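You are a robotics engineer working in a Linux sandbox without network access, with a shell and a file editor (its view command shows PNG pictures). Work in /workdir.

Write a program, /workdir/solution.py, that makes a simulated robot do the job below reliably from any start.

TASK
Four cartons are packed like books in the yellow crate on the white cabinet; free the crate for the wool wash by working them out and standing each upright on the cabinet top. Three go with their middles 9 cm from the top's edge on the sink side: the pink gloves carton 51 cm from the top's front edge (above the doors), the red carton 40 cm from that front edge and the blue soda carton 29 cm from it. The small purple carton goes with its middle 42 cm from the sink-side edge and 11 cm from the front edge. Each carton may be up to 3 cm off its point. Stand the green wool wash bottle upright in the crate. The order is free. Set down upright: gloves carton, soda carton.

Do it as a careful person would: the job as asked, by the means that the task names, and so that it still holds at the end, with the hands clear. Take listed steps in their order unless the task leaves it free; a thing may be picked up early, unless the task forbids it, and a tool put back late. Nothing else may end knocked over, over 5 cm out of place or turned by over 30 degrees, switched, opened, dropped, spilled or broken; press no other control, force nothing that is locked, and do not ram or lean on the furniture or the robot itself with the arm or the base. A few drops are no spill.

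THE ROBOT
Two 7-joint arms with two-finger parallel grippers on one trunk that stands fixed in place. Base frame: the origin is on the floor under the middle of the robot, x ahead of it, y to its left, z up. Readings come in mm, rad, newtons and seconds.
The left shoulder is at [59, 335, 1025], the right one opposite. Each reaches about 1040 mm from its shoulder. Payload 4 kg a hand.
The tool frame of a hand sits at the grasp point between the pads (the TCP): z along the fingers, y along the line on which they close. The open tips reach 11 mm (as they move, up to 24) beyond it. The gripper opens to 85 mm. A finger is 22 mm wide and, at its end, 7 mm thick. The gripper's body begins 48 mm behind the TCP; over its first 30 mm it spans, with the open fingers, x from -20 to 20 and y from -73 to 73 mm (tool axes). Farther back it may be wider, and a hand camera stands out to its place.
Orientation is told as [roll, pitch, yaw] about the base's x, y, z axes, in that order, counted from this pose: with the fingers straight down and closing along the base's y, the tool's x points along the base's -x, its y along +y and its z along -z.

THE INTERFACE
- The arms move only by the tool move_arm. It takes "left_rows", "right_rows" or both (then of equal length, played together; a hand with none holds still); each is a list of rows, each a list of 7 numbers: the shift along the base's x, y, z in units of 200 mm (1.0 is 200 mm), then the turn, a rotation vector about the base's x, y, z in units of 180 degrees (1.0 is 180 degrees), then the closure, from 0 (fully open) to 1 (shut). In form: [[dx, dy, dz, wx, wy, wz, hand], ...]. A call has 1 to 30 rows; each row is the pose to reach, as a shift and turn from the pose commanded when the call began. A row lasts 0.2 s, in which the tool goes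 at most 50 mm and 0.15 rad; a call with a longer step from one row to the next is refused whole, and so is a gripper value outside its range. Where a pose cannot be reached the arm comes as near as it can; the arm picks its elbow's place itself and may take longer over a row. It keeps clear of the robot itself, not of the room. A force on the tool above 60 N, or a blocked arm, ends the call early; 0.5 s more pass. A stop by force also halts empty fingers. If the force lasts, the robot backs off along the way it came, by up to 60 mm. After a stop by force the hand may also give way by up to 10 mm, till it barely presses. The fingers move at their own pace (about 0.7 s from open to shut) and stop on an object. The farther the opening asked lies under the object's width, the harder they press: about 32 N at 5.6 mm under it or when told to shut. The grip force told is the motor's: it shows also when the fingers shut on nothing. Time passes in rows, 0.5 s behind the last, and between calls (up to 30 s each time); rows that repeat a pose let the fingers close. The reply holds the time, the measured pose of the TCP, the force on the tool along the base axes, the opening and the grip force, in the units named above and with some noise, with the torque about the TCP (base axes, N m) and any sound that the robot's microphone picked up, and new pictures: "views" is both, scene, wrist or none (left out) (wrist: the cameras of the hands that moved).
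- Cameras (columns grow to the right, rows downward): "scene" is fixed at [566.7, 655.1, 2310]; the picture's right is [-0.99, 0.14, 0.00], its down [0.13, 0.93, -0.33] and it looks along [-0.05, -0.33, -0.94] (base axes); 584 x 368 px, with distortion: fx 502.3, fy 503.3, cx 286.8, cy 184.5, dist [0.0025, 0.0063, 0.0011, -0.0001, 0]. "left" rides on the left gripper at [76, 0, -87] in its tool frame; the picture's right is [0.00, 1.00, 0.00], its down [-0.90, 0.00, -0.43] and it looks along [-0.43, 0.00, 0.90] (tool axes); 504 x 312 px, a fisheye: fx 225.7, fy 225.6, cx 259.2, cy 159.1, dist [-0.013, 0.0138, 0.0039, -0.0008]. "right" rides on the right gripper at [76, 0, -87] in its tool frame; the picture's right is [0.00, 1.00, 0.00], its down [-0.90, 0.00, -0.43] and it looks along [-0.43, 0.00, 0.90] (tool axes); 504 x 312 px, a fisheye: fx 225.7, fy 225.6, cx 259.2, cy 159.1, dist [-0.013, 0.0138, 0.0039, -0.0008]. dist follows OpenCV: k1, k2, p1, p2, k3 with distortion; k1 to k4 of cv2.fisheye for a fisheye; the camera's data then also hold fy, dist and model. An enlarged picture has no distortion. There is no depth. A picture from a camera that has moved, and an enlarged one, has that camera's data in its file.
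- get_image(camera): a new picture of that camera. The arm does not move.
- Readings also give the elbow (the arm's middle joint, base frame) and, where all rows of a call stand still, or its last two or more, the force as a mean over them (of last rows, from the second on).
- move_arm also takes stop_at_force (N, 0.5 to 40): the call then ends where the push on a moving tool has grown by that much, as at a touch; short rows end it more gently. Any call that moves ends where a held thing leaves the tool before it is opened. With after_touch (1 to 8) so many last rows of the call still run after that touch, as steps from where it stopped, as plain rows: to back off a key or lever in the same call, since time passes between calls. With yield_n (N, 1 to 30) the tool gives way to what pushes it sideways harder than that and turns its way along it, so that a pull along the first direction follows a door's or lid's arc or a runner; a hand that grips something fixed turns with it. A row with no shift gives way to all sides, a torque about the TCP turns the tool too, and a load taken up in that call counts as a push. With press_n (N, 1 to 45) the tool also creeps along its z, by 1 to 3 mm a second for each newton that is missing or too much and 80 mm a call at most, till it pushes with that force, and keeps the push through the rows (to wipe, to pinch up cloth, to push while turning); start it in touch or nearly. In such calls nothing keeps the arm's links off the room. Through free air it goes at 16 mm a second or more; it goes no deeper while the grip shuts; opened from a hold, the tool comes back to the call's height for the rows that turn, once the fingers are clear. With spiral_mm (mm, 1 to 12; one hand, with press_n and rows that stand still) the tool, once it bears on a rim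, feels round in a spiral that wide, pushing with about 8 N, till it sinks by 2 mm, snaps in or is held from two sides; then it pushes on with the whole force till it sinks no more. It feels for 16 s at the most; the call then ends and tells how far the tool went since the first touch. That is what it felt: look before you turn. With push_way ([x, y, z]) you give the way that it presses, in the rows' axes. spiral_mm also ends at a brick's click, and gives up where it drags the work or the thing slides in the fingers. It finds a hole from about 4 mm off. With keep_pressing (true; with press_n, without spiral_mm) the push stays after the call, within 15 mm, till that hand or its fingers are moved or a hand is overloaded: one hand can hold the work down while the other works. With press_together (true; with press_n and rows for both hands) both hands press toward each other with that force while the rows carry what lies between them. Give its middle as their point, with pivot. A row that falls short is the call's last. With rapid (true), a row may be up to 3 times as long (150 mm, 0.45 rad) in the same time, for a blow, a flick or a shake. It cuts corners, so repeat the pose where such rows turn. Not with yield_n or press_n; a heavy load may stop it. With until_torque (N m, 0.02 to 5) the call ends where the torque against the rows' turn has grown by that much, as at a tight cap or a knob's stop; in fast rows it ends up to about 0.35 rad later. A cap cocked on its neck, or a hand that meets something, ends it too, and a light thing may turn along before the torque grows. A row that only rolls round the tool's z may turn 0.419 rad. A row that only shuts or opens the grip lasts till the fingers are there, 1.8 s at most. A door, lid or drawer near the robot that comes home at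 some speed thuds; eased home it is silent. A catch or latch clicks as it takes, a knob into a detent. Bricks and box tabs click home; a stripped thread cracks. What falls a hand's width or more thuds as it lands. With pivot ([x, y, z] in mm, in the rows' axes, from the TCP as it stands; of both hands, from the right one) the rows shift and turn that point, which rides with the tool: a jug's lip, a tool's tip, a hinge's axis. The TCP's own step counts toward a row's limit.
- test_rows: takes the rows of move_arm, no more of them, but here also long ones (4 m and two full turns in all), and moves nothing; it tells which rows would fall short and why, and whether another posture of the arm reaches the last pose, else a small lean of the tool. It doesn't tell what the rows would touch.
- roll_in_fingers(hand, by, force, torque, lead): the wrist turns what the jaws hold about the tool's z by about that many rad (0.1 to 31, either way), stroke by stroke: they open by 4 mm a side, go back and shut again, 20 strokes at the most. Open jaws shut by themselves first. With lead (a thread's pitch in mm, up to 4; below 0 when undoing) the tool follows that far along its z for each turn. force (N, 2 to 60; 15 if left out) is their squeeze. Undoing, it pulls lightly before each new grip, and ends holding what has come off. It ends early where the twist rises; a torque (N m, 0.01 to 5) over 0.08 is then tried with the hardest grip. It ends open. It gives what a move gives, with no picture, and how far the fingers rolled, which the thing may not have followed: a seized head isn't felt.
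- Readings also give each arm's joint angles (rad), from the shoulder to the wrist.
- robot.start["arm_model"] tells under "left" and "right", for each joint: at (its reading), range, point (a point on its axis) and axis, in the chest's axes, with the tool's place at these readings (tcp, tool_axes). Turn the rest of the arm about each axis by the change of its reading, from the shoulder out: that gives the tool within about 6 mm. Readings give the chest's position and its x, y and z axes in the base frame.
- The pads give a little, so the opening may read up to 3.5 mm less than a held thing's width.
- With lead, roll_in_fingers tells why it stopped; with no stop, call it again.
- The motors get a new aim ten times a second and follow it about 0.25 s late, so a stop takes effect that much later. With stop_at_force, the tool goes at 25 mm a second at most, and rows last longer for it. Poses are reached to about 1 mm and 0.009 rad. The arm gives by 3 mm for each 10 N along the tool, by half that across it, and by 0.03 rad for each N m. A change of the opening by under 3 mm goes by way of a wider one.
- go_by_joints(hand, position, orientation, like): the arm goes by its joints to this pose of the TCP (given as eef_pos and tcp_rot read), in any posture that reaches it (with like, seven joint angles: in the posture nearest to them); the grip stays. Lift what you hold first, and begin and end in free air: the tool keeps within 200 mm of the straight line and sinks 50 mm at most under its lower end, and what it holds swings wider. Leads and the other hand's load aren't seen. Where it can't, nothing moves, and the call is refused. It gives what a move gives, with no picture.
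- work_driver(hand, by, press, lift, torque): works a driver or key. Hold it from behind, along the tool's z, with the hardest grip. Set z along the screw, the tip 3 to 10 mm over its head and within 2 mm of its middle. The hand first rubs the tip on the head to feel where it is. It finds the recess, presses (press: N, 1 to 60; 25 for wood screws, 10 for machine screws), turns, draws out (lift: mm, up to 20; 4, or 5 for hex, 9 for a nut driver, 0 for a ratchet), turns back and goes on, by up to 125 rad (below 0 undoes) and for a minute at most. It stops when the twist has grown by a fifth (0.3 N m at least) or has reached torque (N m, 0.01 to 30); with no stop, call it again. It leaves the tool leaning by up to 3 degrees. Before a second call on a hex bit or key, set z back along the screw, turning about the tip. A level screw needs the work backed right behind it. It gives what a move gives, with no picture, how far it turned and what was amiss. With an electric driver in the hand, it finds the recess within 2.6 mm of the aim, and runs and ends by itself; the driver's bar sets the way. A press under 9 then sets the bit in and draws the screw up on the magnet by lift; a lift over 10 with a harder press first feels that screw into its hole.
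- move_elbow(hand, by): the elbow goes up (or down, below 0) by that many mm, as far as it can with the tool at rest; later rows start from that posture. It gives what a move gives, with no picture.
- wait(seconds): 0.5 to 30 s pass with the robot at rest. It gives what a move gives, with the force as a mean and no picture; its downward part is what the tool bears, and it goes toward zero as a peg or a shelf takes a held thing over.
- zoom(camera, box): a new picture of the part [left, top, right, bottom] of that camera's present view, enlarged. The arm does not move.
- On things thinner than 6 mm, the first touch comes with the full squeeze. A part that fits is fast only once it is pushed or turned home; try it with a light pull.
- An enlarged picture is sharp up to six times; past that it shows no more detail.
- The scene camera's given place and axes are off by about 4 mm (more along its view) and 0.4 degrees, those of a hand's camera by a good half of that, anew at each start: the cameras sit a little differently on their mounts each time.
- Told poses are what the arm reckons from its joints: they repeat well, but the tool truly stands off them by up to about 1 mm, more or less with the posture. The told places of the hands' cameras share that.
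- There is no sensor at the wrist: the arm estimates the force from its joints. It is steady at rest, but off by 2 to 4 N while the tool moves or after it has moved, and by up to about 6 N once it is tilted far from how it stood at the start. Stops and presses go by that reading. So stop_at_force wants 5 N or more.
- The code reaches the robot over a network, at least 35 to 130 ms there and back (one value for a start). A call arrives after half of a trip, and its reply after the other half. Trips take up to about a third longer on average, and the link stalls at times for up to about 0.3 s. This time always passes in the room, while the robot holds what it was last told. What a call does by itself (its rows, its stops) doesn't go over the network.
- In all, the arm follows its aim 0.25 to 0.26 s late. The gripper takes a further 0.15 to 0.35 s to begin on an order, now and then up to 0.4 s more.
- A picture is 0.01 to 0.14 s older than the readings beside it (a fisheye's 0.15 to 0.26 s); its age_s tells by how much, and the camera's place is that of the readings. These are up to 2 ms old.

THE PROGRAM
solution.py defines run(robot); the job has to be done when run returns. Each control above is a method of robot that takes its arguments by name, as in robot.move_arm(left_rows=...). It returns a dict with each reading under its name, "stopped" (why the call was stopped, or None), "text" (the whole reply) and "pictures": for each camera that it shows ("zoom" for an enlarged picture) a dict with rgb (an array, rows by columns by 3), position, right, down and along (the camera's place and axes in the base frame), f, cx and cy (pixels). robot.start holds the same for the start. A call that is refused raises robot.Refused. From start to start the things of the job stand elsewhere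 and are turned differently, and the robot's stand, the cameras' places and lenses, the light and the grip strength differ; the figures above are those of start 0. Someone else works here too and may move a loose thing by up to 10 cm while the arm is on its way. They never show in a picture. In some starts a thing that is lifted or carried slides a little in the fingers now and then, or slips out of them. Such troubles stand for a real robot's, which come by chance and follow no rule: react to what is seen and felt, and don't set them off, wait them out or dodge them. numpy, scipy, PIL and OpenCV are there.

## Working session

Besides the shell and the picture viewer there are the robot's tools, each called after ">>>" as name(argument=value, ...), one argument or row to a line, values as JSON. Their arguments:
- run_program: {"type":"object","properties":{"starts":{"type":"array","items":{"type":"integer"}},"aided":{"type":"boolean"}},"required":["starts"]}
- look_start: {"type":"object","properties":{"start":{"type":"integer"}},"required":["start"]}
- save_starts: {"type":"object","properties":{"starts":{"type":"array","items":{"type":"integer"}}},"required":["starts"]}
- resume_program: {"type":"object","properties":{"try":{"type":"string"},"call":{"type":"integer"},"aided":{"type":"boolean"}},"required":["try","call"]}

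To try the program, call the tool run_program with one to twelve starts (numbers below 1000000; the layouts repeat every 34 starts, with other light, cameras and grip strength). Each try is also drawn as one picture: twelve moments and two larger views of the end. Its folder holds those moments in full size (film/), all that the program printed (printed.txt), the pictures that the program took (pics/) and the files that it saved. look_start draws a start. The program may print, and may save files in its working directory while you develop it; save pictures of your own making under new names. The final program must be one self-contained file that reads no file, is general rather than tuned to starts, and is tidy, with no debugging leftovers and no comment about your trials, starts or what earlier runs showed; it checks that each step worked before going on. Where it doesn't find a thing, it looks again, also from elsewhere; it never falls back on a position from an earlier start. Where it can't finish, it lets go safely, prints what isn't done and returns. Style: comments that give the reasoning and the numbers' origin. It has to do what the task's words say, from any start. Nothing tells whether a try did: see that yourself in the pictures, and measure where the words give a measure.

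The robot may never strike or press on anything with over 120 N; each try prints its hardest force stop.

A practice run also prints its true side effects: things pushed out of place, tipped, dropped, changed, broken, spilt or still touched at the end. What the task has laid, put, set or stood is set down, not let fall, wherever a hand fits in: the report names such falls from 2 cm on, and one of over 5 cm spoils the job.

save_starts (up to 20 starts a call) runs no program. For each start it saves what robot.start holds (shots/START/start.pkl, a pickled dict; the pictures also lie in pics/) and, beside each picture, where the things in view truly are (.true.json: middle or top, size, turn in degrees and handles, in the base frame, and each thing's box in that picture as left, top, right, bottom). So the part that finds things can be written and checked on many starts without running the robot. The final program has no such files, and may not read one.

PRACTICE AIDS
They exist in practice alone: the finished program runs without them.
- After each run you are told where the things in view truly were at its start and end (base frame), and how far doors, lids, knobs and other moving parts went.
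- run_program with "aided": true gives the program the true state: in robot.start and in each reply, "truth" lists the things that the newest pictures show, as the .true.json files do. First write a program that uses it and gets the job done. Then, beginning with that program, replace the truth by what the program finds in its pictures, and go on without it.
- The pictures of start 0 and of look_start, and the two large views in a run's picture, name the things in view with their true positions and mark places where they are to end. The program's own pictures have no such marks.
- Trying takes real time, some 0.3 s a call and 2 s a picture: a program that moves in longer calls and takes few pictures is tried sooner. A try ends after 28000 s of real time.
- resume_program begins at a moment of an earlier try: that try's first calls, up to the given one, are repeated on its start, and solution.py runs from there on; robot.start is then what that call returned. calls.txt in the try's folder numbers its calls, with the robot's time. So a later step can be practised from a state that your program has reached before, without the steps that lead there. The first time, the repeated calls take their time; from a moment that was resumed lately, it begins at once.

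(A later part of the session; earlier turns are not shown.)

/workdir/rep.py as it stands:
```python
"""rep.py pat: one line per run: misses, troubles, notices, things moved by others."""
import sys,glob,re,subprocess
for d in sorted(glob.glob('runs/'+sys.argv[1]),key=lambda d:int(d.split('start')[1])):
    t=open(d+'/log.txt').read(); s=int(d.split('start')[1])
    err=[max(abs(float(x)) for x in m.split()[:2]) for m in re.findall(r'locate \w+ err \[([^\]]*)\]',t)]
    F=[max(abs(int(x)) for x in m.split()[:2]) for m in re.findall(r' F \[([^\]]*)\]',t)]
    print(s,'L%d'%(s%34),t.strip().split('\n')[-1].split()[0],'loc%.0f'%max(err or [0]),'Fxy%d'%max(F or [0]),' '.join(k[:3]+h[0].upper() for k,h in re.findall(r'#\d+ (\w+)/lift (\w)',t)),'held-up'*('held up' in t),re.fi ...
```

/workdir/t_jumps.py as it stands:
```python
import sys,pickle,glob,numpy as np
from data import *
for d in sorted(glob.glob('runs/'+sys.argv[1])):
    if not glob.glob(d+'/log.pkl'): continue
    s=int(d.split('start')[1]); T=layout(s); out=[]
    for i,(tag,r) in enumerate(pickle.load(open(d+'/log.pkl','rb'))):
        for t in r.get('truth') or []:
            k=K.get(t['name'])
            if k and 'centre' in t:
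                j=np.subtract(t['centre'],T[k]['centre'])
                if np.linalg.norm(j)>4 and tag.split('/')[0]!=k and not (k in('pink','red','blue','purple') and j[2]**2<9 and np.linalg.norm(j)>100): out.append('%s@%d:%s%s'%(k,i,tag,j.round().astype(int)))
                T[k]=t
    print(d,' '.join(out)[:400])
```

>>> run_program(
  starts=[137,139,140,142,144,148,150,151,153,155,158,159],
  aided=true,
)

```text
start 137: the program ran to its end; ended at 240 s after 155 calls; force stops 0; side effects: none; picture: runs/015_start137/film.png
truly, at the start (base frame, mm): gloves box middle [440.0, -26.0, 964.0], turned 0.0 degrees; white cabinet top top [620.0, 150.0, 870.0], turned -90.0 degrees; colour catcher box middle [440.0, 18.0, 949.0], turned 0.0 degrees; washing soda box middle [409.0, 83.0, 959.0], turned 0.0 degrees; moth sachet box middle [440.0, -70.0, 944.0], turned 0.0 degrees; wool wash bottle middle [811.0, -33.0, 993.0], turned 144.0 degrees; ammonia bottle cap middle [632.0, 120.0, 1179.0], turned -49.0 degrees; ammonia bottle middle [632.0, 120.0, 1028.0], turned -49.0 degrees; can crate middle [440.0, -15.0, 915.0], turned -90.0 degrees; bleach jug middle [708.0, 218.0, 1053.0], turned -35.0 degrees; bleach jug cap middle [707.0, 219.0, 1227.0], turned -35.0 degrees; wool wash bottle cap middle [808.0, -30.0, 1128.0], turned 144.0 degrees
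truly, at the end (base frame, mm): gloves box middle [826.0, -157.0, 960.0], turned 13.0 degrees; white cabinet top top [620.0, 150.0, 870.0], turned -90.0 degrees; colour catcher box middle [725.0, -157.0, 945.0], turned 65.0 degrees; washing soda box middle [608.0, -158.0, 955.0], turned 68.0 degrees; moth sachet box middle [429.0, 174.0, 940.0], turned -14.0 degrees; wool wash bottle middle [441.0, -15.0, 997.0], turned 163.0 degrees; can crate top [440.0, -14.0, 874.0], turned -90.0 degrees; ammonia bottle cap middle [632.0, 120.0, 1179.0], turned -49.0 degrees; bleach jug cap middle [707.0, 219.0, 1227.0], turned -35.0 degrees; wool wash bottle cap middle [437.0, -13.0, 1132.0], turned 163.0 degrees
truly, parts that move: hot tap turns from 0 (shut) to 120 (open) degrees: 0 at the start, 0 to 0 on the way, 0 at the end; gas cock turns from 90 (shut) to 0 (open) degrees: -0 at the start, -0 to -0 on the way, -0 at the end; washer wall switch turns from -7 (shut) to 7 (open) degrees: 7 at the start, 7 to 7 on the way, 7 at the end; cold tap turns from 0 (shut) to 120 (open) degrees: 0 at the start, 0 to 0 on the way, 0 at the end
Done: the cartons stand at their points and the wool wash in the crate.

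start 139: the program ran to its end; ended at 247 s after 153 calls; force stops 0; side effects: none; picture: runs/015_start139/film.png
truly, at the start (base frame, mm): gloves box middle [440.0, -64.0, 964.0], turned 0.0 degrees; white cabinet top top [620.0, 150.0, 870.0], turned -90.0 degrees; colour catcher box middle [440.0, -20.0, 949.0], turned 0.0 degrees; washing soda box middle [440.0, 32.0, 959.0], turned 0.0 degrees; moth sachet box middle [440.0, -108.0, 944.0], turned 0.0 degrees; wool wash bottle middle [823.0, -58.0, 993.0], turned 123.0 degrees; ammonia bottle cap middle [632.0, 82.0, 1179.0], turned -49.0 degrees; can crate middle [440.0, -53.0, 915.0], turned -90.0 degrees; ammonia bottle middle [632.0, 82.0, 1028.0], turned -49.0 degrees; bleach jug cap middle [707.0, 181.0, 1227.0], turned -35.0 degrees; bleach jug middle [708.0, 180.0, 1053.0], turned -35.0 degrees
truly, at the end (base frame, mm): gloves box middle [828.0, -164.0, 960.0], turned 23.0 degrees; white cabinet top top [620.0, 150.0, 870.0], turned -90.0 degrees; colour catcher box middle [720.0, -162.0, 945.0], turned 65.0 degrees; washing soda box middle [609.0, -156.0, 955.0], turned 68.0 degrees; moth sachet box middle [429.0, 174.0, 940.0], turned 55.0 degrees; wool wash bottle middle [442.0, -49.0, 997.0], turned 140.0 degrees; bleach jug cap middle [707.0, 181.0, 1227.0], turned -35.0 degrees; ammonia bottle cap middle [632.0, 82.0, 1179.0], turned -49.0 degrees; wool wash bottle cap middle [439.0, -46.0, 1132.0], turned 140.0 degrees
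truly, parts that move: hot tap turns from 0 (shut) to 120 (open) degrees: 0 at the start, 0 to 0 on the way, 0 at the end; gas cock turns from 90 (shut) to 0 (open) degrees: -0 at the start, -0 to -0 on the way, -0 at the end; cold tap turns from 0 (shut) to 120 (open) degrees: 0 at the start, 0 to 0 on the way, 0 at the end; washer wall switch turns from -7 (shut) to 7 (open) degrees: 7 at the start, 7 to 7 on the way, 7 at the end
Done: the cartons stand at their points and the wool wash in the crate.

start 140: the program ran to its end; ended at 331 s after 219 calls; force stops 0; side effects: none; picture: runs/015_start140/film.png
truly, at the start (base frame, mm): gloves box middle [440.0, -55.0, 964.0], turned 0.0 degrees; white cabinet top top [620.0, 150.0, 870.0], turned -90.0 degrees; colour catcher box middle [440.0, -11.0, 949.0], turned 0.0 degrees; washing soda box middle [476.0, 55.0, 959.0], turned 0.0 degrees; moth sachet box middle [440.0, -99.0, 944.0], turned 0.0 degrees; wool wash bottle middle [873.0, -72.0, 993.0], turned -8.0 degrees; ammonia bottle cap middle [632.0, 91.0, 1179.0], turned -49.0 degrees; ammonia bottle middle [632.0, 91.0, 1028.0], turned -49.0 degrees; bleach jug cap middle [707.0, 190.0, 1227.0], turned -35.0 degrees; bleach jug middle [708.0, 189.0, 1053.0], turned -35.0 degrees; can crate middle [440.0, -43.0, 915.0], turned -90.0 degrees
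truly, at the end (base frame, mm): gloves box middle [825.0, -168.0, 960.0], turned 13.0 degrees; white cabinet top top [620.0, 150.0, 870.0], turned -90.0 degrees; colour catcher box middle [717.0, -166.0, 945.0], turned 65.0 degrees; washing soda box middle [607.0, -160.0, 955.0], turned 68.0 degrees; moth sachet box middle [427.0, 171.0, 940.0], turned 54.0 degrees; wool wash bottle middle [432.0, -42.0, 997.0], turned -5.0 degrees; can crate top [440.0, -41.0, 874.0], turned -90.0 degrees; bleach jug cap middle [707.0, 190.0, 1227.0], turned -35.0 degrees; ammonia bottle cap middle [632.0, 91.0, 1179.0], turned -49.0 degrees
truly, parts that move: hot tap turns from 0 (shut) to 120 (open) degrees: 0 at the start, 0 to 0 on the way, 0 at the end; gas cock turns from 90 (shut) to 0 (open) degrees: -0 at the start, -0 to -0 on the way, -0 at the end; cold tap turns from 0 (shut) to 120 (open) degrees: 0 at the start, 0 to 0 on the way, 0 at the end; washer wall switch turns from -7 (shut) to 7 (open) degrees: 7 at the start, 7 to 7 on the way, 7 at the end
Trouble: the red carton has slid in the fingers.
Trouble: the red carton has slid in the fingers.
Trouble: no clear way to move the red carton.
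Trouble: no clear way to move the red carton.
Trouble: no clear way to move the red carton.
Done: the cartons stand at their points and the wool wash in the crate.

start 142: the program ran to its end; ended at 305 s after 200 calls; force stops 0; side effects: none; picture: runs/015_start142/film.png
truly, at the start (base frame, mm): gloves box middle [409.0, -91.0, 964.0], turned 0.0 degrees; white cabinet top top [620.0, 150.0, 870.0], turned -90.0 degrees; colour catcher box middle [409.0, -47.0, 949.0], turned 0.0 degrees; washing soda box middle [450.0, 15.0, 959.0], turned 0.0 degrees; moth sachet box middle [409.0, -135.0, 944.0], turned 0.0 degrees; wool wash bottle middle [773.0, -79.0, 993.0], turned 2.0 degrees; ammonia bottle cap middle [601.0, 55.0, 1179.0], turned -49.0 degrees; ammonia bottle middle [601.0, 55.0, 1028.0], turned -49.0 degrees; bleach jug middle [677.0, 153.0, 1053.0], turned -35.0 degrees; bleach jug cap middle [676.0, 154.0, 1227.0], turned -35.0 degrees; can crate middle [410.0, -80.0, 915.0], turned -90.0 degrees; wool wash bottle cap middle [778.0, -79.0, 1128.0], turned 2.0 degrees
truly, at the end (base frame, mm): gloves box middle [826.0, -157.0, 960.0], turned 13.0 degrees; colour catcher box middle [724.0, -160.0, 945.0], turned 55.0 degrees; washing soda box middle [610.0, -159.0, 955.0], turned -62.0 degrees; moth sachet box middle [426.0, 172.0, 940.0], turned 54.0 degrees; wool wash bottle middle [407.0, -76.0, 997.0], turned 11.0 degrees; can crate top [410.0, -78.0, 874.0], turned -90.0 degrees; wool wash bottle cap middle [411.0, -75.0, 1132.0], turned 11.0 degrees; bleach jug cap middle [676.0, 154.0, 1227.0], turned -35.0 degrees; ammonia bottle cap middle [601.0, 55.0, 1179.0], turned -49.0 degrees
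truly, parts that move: gas cock turns from 90 (shut) to 0 (open) degrees: -0 at the start, -0 to -0 on the way, -0 at the end; hot tap turns from 0 (shut) to 120 (open) degrees: 0 at the start, 0 to 0 on the way, 0 at the end; washer wall switch turns from -7 (shut) to 7 (open) degrees: 7 at the start, 7 to 7 on the way, 7 at the end; cold tap turns from 0 (shut) to 120 (open) degrees: 0 at the start, 0 to 0 on the way, 0 at the end
Trouble: the blue soda carton slipped out of the fingers.
Done: the cartons stand at their points and the wool wash in the crate.

start 144: the program ran to its end; ended at 258 s after 175 calls; force stops 0; side effects: none; picture: runs/015_start144/film.png
truly, at the start (base frame, mm): gloves box middle [490.0, -88.0, 964.0], turned 0.0 degrees; white cabinet top top [670.0, 100.0, 870.0], turned -90.0 degrees; colour catcher box middle [490.0, -44.0, 949.0], turned 0.0 degrees; washing soda box middle [457.0, 21.0, 959.0], turned 0.0 degrees; moth sachet box middle [490.0, -132.0, 944.0], turned 0.0 degrees; wool wash bottle middle [831.0, -79.0, 993.0], turned 122.0 degrees; can crate middle [490.0, -77.0, 915.0], turned -90.0 degrees; ammonia bottle cap middle [682.0, 58.0, 1179.0], turned -49.0 degrees; ammonia bottle middle [682.0, 58.0, 1028.0], turned -49.0 degrees; bleach jug cap middle [757.0, 157.0, 1227.0], turned -35.0 degrees; bleach jug middle [758.0, 156.0, 1053.0], turned -35.0 degrees; wool wash bottle cap middle [829.0, -75.0, 1128.0], turned 122.0 degrees
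truly, at the end (base frame, mm): gloves box middle [880.0, -205.0, 960.0], turned 9.0 degrees; white cabinet top top [670.0, 100.0, 870.0], turned -90.0 degrees; colour catcher box middle [777.0, -204.0, 945.0], turned 61.0 degrees; washing soda box middle [660.0, -203.0, 955.0], turned 63.0 degrees; moth sachet box middle [482.0, 124.0, 940.0], turned 38.0 degrees; wool wash bottle middle [494.0, -80.0, 997.0], turned 134.0 degrees; can crate top [490.0, -77.0, 874.0], turned -90.0 degrees
truly, parts that move: hot tap turns from 0 (shut) to 120 (open) degrees: 0 at the start, 0 to 0 on the way, 0 at the end; gas cock turns from 90 (shut) to 0 (open) degrees: -0 at the start, -0 to -0 on the way, -0 at the end; washer wall switch turns from -7 (shut) to 7 (open) degrees: 7 at the start, 7 to 7 on the way, 7 at the end; cold tap turns from 0 (shut) to 120 (open) degrees: 0 at the start, 0 to 0 on the way, 0 at the end
Trouble: the pink gloves carton has slid in the fingers.
Done: the cartons stand at their points and the wool wash in the crate.

start 148: the program ran to its end; ended at 260 s after 172 calls; force stops 0; side effects: none; picture: runs/015_start148/film.png
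truly, at the start (base frame, mm): gloves box middle [414.0, -91.0, 964.0], turned 0.0 degrees; white cabinet top top [620.0, 150.0, 870.0], turned -90.0 degrees; colour catcher box middle [414.0, -47.0, 949.0], turned 0.0 degrees; washing soda box middle [389.0, 14.0, 959.0], turned 0.0 degrees; moth sachet box middle [414.0, -135.0, 944.0], turned 0.0 degrees; wool wash bottle middle [708.0, -18.0, 993.0], turned -35.0 degrees; ammonia bottle cap middle [606.0, 55.0, 1179.0], turned -49.0 degrees; can crate middle [414.0, -80.0, 915.0], turned -90.0 degrees; ammonia bottle middle [606.0, 55.0, 1028.0], turned -49.0 degrees; bleach jug cap middle [681.0, 154.0, 1227.0], turned -35.0 degrees; bleach jug middle [682.0, 153.0, 1053.0], turned -35.0 degrees; wool wash bottle cap middle [712.0, -20.0, 1128.0], turned -35.0 degrees
truly, at the end (base frame, mm): gloves box middle [825.0, -158.0, 960.0], turned 13.0 degrees; colour catcher box middle [714.0, -165.0, 945.0], turned 65.0 degrees; washing soda box middle [605.0, -159.0, 955.0], turned 68.0 degrees; moth sachet box middle [425.0, 172.0, 940.0], turned 54.0 degrees; wool wash bottle middle [410.0, -73.0, 997.0], turned -60.0 degrees; wool wash bottle cap middle [412.0, -77.0, 1132.0], turned -60.0 degrees; bleach jug cap middle [681.0, 154.0, 1227.0], turned -35.0 degrees; ammonia bottle cap middle [606.0, 55.0, 1179.0], turned -49.0 degrees
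truly, parts that move: hot tap turns from 0 (shut) to 120 (open) degrees: 0 at the start, 0 to 0 on the way, 0 at the end; gas cock turns from 90 (shut) to 0 (open) degrees: -0 at the start, -0 to -0 on the way, -0 at the end; washer wall switch turns from -7 (shut) to 7 (open) degrees: 7 at the start, 7 to 7 on the way, 7 at the end; cold tap turns from 0 (shut) to 120 (open) degrees: 0 at the start, 0 to 0 on the way, 0 at the end
Trouble: the pink gloves carton slipped out of the fingers.
Done: the cartons stand at their points and the wool wash in the crate.

start 150: the program ran to its end; ended at 289 s after 181 calls; force stops 0; side effects: none; picture: runs/015_start150/film.png
truly, at the start (base frame, mm): gloves box middle [422.0, 9.0, 964.0], turned 0.0 degrees; white cabinet top top [620.0, 250.0, 870.0], turned -90.0 degrees; colour catcher box middle [422.0, 53.0, 949.0], turned 0.0 degrees; washing soda box middle [422.0, 105.0, 959.0], turned 0.0 degrees; moth sachet box middle [422.0, -35.0, 944.0], turned 0.0 degrees; wool wash bottle middle [885.0, 155.0, 993.0], turned -180.0 degrees; can crate middle [422.0, 20.0, 915.0], turned -90.0 degrees; ammonia bottle cap middle [614.0, 155.0, 1179.0], turned -49.0 degrees; ammonia bottle middle [614.0, 155.0, 1028.0], turned -49.0 degrees; bleach jug cap middle [689.0, 254.0, 1227.0], turned -35.0 degrees; bleach jug middle [690.0, 253.0, 1053.0], turned -35.0 degrees
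truly, at the end (base frame, mm): gloves box middle [825.0, -57.0, 960.0], turned 20.0 degrees; white cabinet top top [620.0, 250.0, 870.0], turned -90.0 degrees; colour catcher box middle [721.0, -56.0, 945.0], turned 63.0 degrees; washing soda box middle [602.0, -55.0, 955.0], turned -66.0 degrees; moth sachet box middle [420.0, 272.0, 940.0], turned -9.0 degrees; wool wash bottle middle [422.0, 21.0, 997.0], turned 141.0 degrees; wool wash bottle cap middle [419.0, 24.0, 1132.0], turned 141.0 degrees; bleach jug cap middle [689.0, 254.0, 1227.0], turned -35.0 degrees; ammonia bottle cap middle [614.0, 155.0, 1179.0], turned -49.0 degrees
truly, parts that move: hot tap turns from 0 (shut) to 120 (open) degrees: 0 at the start, 0 to 0 on the way, 0 at the end; gas cock turns from 90 (shut) to 0 (open) degrees: -0 at the start, -0 to -0 on the way, -0 at the end; washer wall switch turns from -7 (shut) to 7 (open) degrees: 7 at the start, 7 to 7 on the way, 7 at the end; cold tap turns from 0 (shut) to 120 (open) degrees: 0 at the start, 0 to 0 on the way, 0 at the end
Trouble: the red carton has slid in the fingers.
Done: the cartons stand at their points and the wool wash in the crate.

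start 151: the program ran to its end; ended at 290 s after 184 calls; force stops 0; side effects: none; picture: runs/015_start151/film.png
truly, at the start (base frame, mm): gloves box middle [468.0, -141.0, 964.0], turned 0.0 degrees; white cabinet top top [670.0, 100.0, 870.0], turned -90.0 degrees; colour catcher box middle [468.0, -97.0, 949.0], turned 0.0 degrees; washing soda box middle [493.0, -37.0, 959.0], turned 0.0 degrees; moth sachet box middle [468.0, -185.0, 944.0], turned 0.0 degrees; wool wash bottle middle [933.0, 18.0, 993.0], turned 20.0 degrees; ammonia bottle cap middle [660.0, 5.0, 1179.0], turned -49.0 degrees; can crate middle [468.0, -130.0, 915.0], turned -90.0 degrees; ammonia bottle middle [660.0, 5.0, 1028.0], turned -49.0 degrees; bleach jug middle [736.0, 103.0, 1053.0], turned -35.0 degrees; bleach jug cap middle [735.0, 104.0, 1227.0], turned -35.0 degrees
truly, at the end (base frame, mm): gloves box middle [880.0, -206.0, 960.0], turned 9.0 degrees; white cabinet top top [670.0, 100.0, 870.0], turned -90.0 degrees; colour catcher box middle [769.0, -211.0, 945.0], turned 70.0 degrees; washing soda box middle [658.0, -205.0, 955.0], turned 62.0 degrees; moth sachet box middle [479.0, 124.0, 940.0], turned 48.0 degrees; wool wash bottle middle [469.0, -133.0, 997.0], turned -10.0 degrees; can crate top [468.0, -127.0, 874.0], turned -90.0 degrees; wool wash bottle cap middle [474.0, -134.0, 1132.0], turned -10.0 degrees
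truly, parts that move: hot tap turns from 0 (shut) to 120 (open) degrees: 0 at the start, 0 to 0 on the way, 0 at the end; gas cock turns from 90 (shut) to 0 (open) degrees: -0 at the start, -0 to -0 on the way, -0 at the end; washer wall switch turns from -7 (shut) to 7 (open) degrees: 7 at the start, 7 to 7 on the way, 7 at the end; cold tap turns from 0 (shut) to 120 (open) degrees: 0 at the start, 0 to 0 on the way, 0 at the end
Trouble: the pink gloves carton has slid in the fingers.
Done: the cartons stand at their points and the wool wash in the crate.

start 153: the program ran to its end; ended at 239 s after 152 calls; force stops 0; side effects: none; picture: runs/015_start153/film.png
truly, at the start (base frame, mm): gloves box middle [440.0, -92.0, 964.0], turned 0.0 degrees; white cabinet top top [620.0, 100.0, 870.0], turned -90.0 degrees; colour catcher box middle [440.0, -48.0, 949.0], turned 0.0 degrees; washing soda box middle [421.0, 18.0, 959.0], turned 0.0 degrees; moth sachet box middle [440.0, -136.0, 944.0], turned 0.0 degrees; wool wash bottle middle [817.0, -33.0, 993.0], turned 30.0 degrees; ammonia bottle cap middle [632.0, 54.0, 1179.0], turned -49.0 degrees; ammonia bottle middle [632.0, 54.0, 1028.0], turned -49.0 degrees; can crate middle [440.0, -81.0, 915.0], turned -90.0 degrees; bleach jug cap middle [707.0, 153.0, 1227.0], turned -35.0 degrees; bleach jug middle [708.0, 152.0, 1053.0], turned -35.0 degrees
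truly, at the end (base frame, mm): gloves box middle [827.0, -207.0, 960.0], turned 9.0 degrees; white cabinet top top [620.0, 100.0, 870.0], turned -90.0 degrees; colour catcher box middle [716.0, -213.0, 945.0], turned 71.0 degrees; washing soda box middle [606.0, -209.0, 955.0], turned 63.0 degrees; moth sachet box middle [425.0, 122.0, 940.0], turned 32.0 degrees; wool wash bottle middle [437.0, -81.0, 997.0], turned 42.0 degrees; bleach jug cap middle [707.0, 153.0, 1227.0], turned -35.0 degrees; ammonia bottle cap middle [632.0, 54.0, 1179.0], turned -49.0 degrees
truly, parts that move: hot tap turns from 0 (shut) to 120 (open) degrees: 0 at the start, 0 to 0 on the way, 0 at the end; gas cock turns from 90 (shut) to 0 (open) degrees: -0 at the start, -0 to -0 on the way, -0 at the end; washer wall switch turns from -7 (shut) to 7 (open) degrees: 7 at the start, 7 to 7 on the way, 7 at the end; cold tap turns from 0 (shut) to 120 (open) degrees: 0 at the start, 0 to 0 on the way, 0 at the end
Done: the cartons stand at their points and the wool wash in the crate.

start 155: the program ran to its end; ended at 251 s after 155 calls; force stops 0; side effects: none; picture: runs/015_start155/film.png
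truly, at the start (base frame, mm): gloves box middle [440.0, 43.0, 964.0], turned 0.0 degrees; white cabinet top top [620.0, 200.0, 870.0], turned -90.0 degrees; colour catcher box middle [440.0, 87.0, 949.0], turned 0.0 degrees; washing soda box middle [440.0, 139.0, 959.0], turned 0.0 degrees; moth sachet box middle [440.0, -1.0, 944.0], turned 0.0 degrees; wool wash bottle middle [858.0, 90.0, 993.0], turned 180.0 degrees; ammonia bottle cap middle [632.0, 189.0, 1179.0], turned -49.0 degrees; can crate middle [440.0, 54.0, 915.0], turned -90.0 degrees; ammonia bottle middle [632.0, 189.0, 1028.0], turned -49.0 degrees; bleach jug cap middle [707.0, 288.0, 1227.0], turned -35.0 degrees; bleach jug middle [708.0, 287.0, 1053.0], turned -35.0 degrees
truly, at the end (base frame, mm): gloves box middle [828.0, -111.0, 960.0], turned 17.0 degrees; white cabinet top top [620.0, 200.0, 870.0], turned -90.0 degrees; colour catcher box middle [726.0, -110.0, 945.0], turned 69.0 degrees; washing soda box middle [609.0, -109.0, 955.0], turned 62.0 degrees; moth sachet box middle [431.0, 227.0, 940.0], turned 3.0 degrees; wool wash bottle middle [444.0, 54.0, 997.0], turned 143.0 degrees; can crate top [440.0, 54.0, 874.0], turned -90.0 degrees; ammonia bottle cap middle [632.0, 189.0, 1179.0], turned -49.0 degrees; bleach jug cap middle [707.0, 288.0, 1227.0], turned -35.0 degrees; wool wash bottle cap middle [440.0, 57.0, 1132.0], turned 143.0 degrees
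truly, parts that move: hot tap turns from 0 (shut) to 120 (open) degrees: 0 at the start, 0 to 0 on the way, 0 at the end; gas cock turns from 90 (shut) to 0 (open) degrees: -0 at the start, -0 to -0 on the way, -0 at the end; washer wall switch turns from -7 (shut) to 7 (open) degrees: 7 at the start, 7 to 7 on the way, 7 at the end; cold tap turns from 0 (shut) to 120 (open) degrees: 0 at the start, 0 to 0 on the way, 0 at the end
Done: the cartons stand at their points and the wool wash in the crate.

start 158: the program ran to its end; ended at 246 s after 149 calls; force stops 0; side effects: none; picture: runs/015_start158/film.png
truly, at the start (base frame, mm): gloves box middle [458.0, -41.0, 964.0], turned 0.0 degrees; white cabinet top top [670.0, 200.0, 870.0], turned -90.0 degrees; colour catcher box middle [458.0, 3.0, 949.0], turned 0.0 degrees; washing soda box middle [479.0, 65.0, 959.0], turned 0.0 degrees; moth sachet box middle [458.0, -85.0, 944.0], turned 0.0 degrees; wool wash bottle middle [896.0, 65.0, 993.0], turned -88.0 degrees; ammonia bottle cap middle [650.0, 105.0, 1179.0], turned -49.0 degrees; ammonia bottle middle [650.0, 105.0, 1028.0], turned -49.0 degrees; can crate middle [458.0, -30.0, 915.0], turned -90.0 degrees; bleach jug middle [726.0, 203.0, 1053.0], turned -35.0 degrees; bleach jug cap middle [725.0, 204.0, 1227.0], turned -35.0 degrees
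truly, at the end (base frame, mm): gloves box middle [877.0, -103.0, 960.0], turned 16.0 degrees; colour catcher box middle [774.0, -102.0, 945.0], turned 68.0 degrees; washing soda box middle [656.0, -103.0, 955.0], turned 62.0 degrees; moth sachet box middle [476.0, 227.0, 940.0], turned 53.0 degrees; wool wash bottle middle [459.0, -29.0, 997.0], turned -141.0 degrees; wool wash bottle cap middle [455.0, -31.0, 1132.0], turned -141.0 degrees
truly, parts that move: hot tap turns from 0 (shut) to 120 (open) degrees: 0 at the start, 0 to 0 on the way, 0 at the end; gas cock turns from 90 (shut) to 0 (open) degrees: -0 at the start, -0 to -0 on the way, -0 at the end; washer wall switch turns from -7 (shut) to 7 (open) degrees: 7 at the start, 7 to 7 on the way, 7 at the end; cold tap turns from 0 (shut) to 120 (open) degrees: 0 at the start, 0 to 0 on the way, 0 at the end
Done: the cartons stand at their points and the wool wash in the crate.

start 159: the program ran to its end; ended at 295 s after 180 calls; force stops 0; side effects: none; picture: runs/015_start159/film.png
truly, at the start (base frame, mm): gloves box middle [396.0, -141.0, 964.0], turned 0.0 degrees; colour catcher box middle [396.0, -97.0, 949.0], turned 0.0 degrees; washing soda box middle [375.0, -31.0, 959.0], turned 0.0 degrees; moth sachet box middle [396.0, -185.0, 944.0], turned 0.0 degrees; wool wash bottle middle [871.0, -8.0, 993.0], turned -110.0 degrees; ammonia bottle cap middle [588.0, 5.0, 1179.0], turned -49.0 degrees; ammonia bottle middle [588.0, 5.0, 1028.0], turned -49.0 degrees; bleach jug middle [664.0, 103.0, 1053.0], turned -35.0 degrees; bleach jug cap middle [663.0, 104.0, 1227.0], turned -35.0 degrees; can crate middle [396.0, -130.0, 915.0], turned -90.0 degrees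; wool wash bottle cap middle [870.0, -12.0, 1128.0], turned -110.0 degrees
truly, at the end (base frame, mm): gloves box middle [830.0, -206.0, 960.0], turned 9.0 degrees; colour catcher box middle [721.0, -214.0, 945.0], turned 71.0 degrees; washing soda box middle [612.0, -207.0, 955.0], turned 63.0 degrees; moth sachet box middle [431.0, 124.0, 940.0], turned 51.0 degrees; wool wash bottle middle [396.0, -119.0, 997.0], turned -99.0 degrees; bleach jug cap middle [663.0, 104.0, 1227.0], turned -35.0 degrees; wool wash bottle cap middle [395.0, -123.0, 1132.0], turned -99.0 degrees; ammonia bottle cap middle [588.0, 5.0, 1179.0], turned -49.0 degrees
truly, parts that move: hot tap turns from 0 (shut) to 120 (open) degrees: 0 at the start, 0 to 0 on the way, 0 at the end; gas cock turns from 90 (shut) to 0 (open) degrees: -0 at the start, -0 to -0 on the way, -0 at the end; washer wall switch turns from -7 (shut) to 7 (open) degrees: 7 at the start, 7 to 7 on the way, 7 at the end; cold tap turns from 0 (shut) to 120 (open) degrees: 0 at the start, 0 to 0 on the way, 0 at the end
Trouble: the wool wash bottle slipped out of the fingers.
Done: the cartons stand at their points and the wool wash in the crate.
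```

```bash
cd /workdir; python3 rep.py '015*'; python3 t_jumps.py '015*' | grep "@"
```

```text
137 L1 239.5 loc5 Fxy4 pinR bluR redR purL botR  [] 
139 L3 246.6 loc4 Fxy4 pinR bluR redR purR botR  [] 
140 L4 330.5 loc4 Fxy3 pinR bluR redR redR redR purR botR  ['NOTICED red err [27.3 -7.8  0. ] y-68 lean 0/0 shift [28. -9.  0.]', 'NOTICED red err [2.6 0.5 0. ] y2 lean 0/0 shift [-25.   8.   0.]'] 
142 L6 304.6 loc6 Fxy7 botR pinR bluR bluL redR purR botR  [] 
144 L8 257.3 loc3 Fxy4 pinR pinR bluR redR purR botR  [] 
148 L12 260.1 loc8 Fxy4 pinR pinR bluR redR purR botR  [] 
150 L14 288.5 loc4 Fxy3 pinR bluL redR redR purL botL  [] 
151 L15 289.8 loc3 Fxy3 pinR pinR bluR redR purR botR  [] 
153 L17 238.2 loc2 Fxy4 pinR bluR redR purR botR  [] 
155 L19 250.2 loc3 Fxy5 pinR bluR redR purL botL  [] 
158 L22 246.0 loc7 Fxy3 pinR bluR redR purR botL  [] 
159 L23 294.6 loc3 Fxy3 pinR bluR redR purR botR botR  ['NOTICED ammonia err [0.1 3.2] y0 lean 0/0 shift [ -53. -107.    0.]'] 
```

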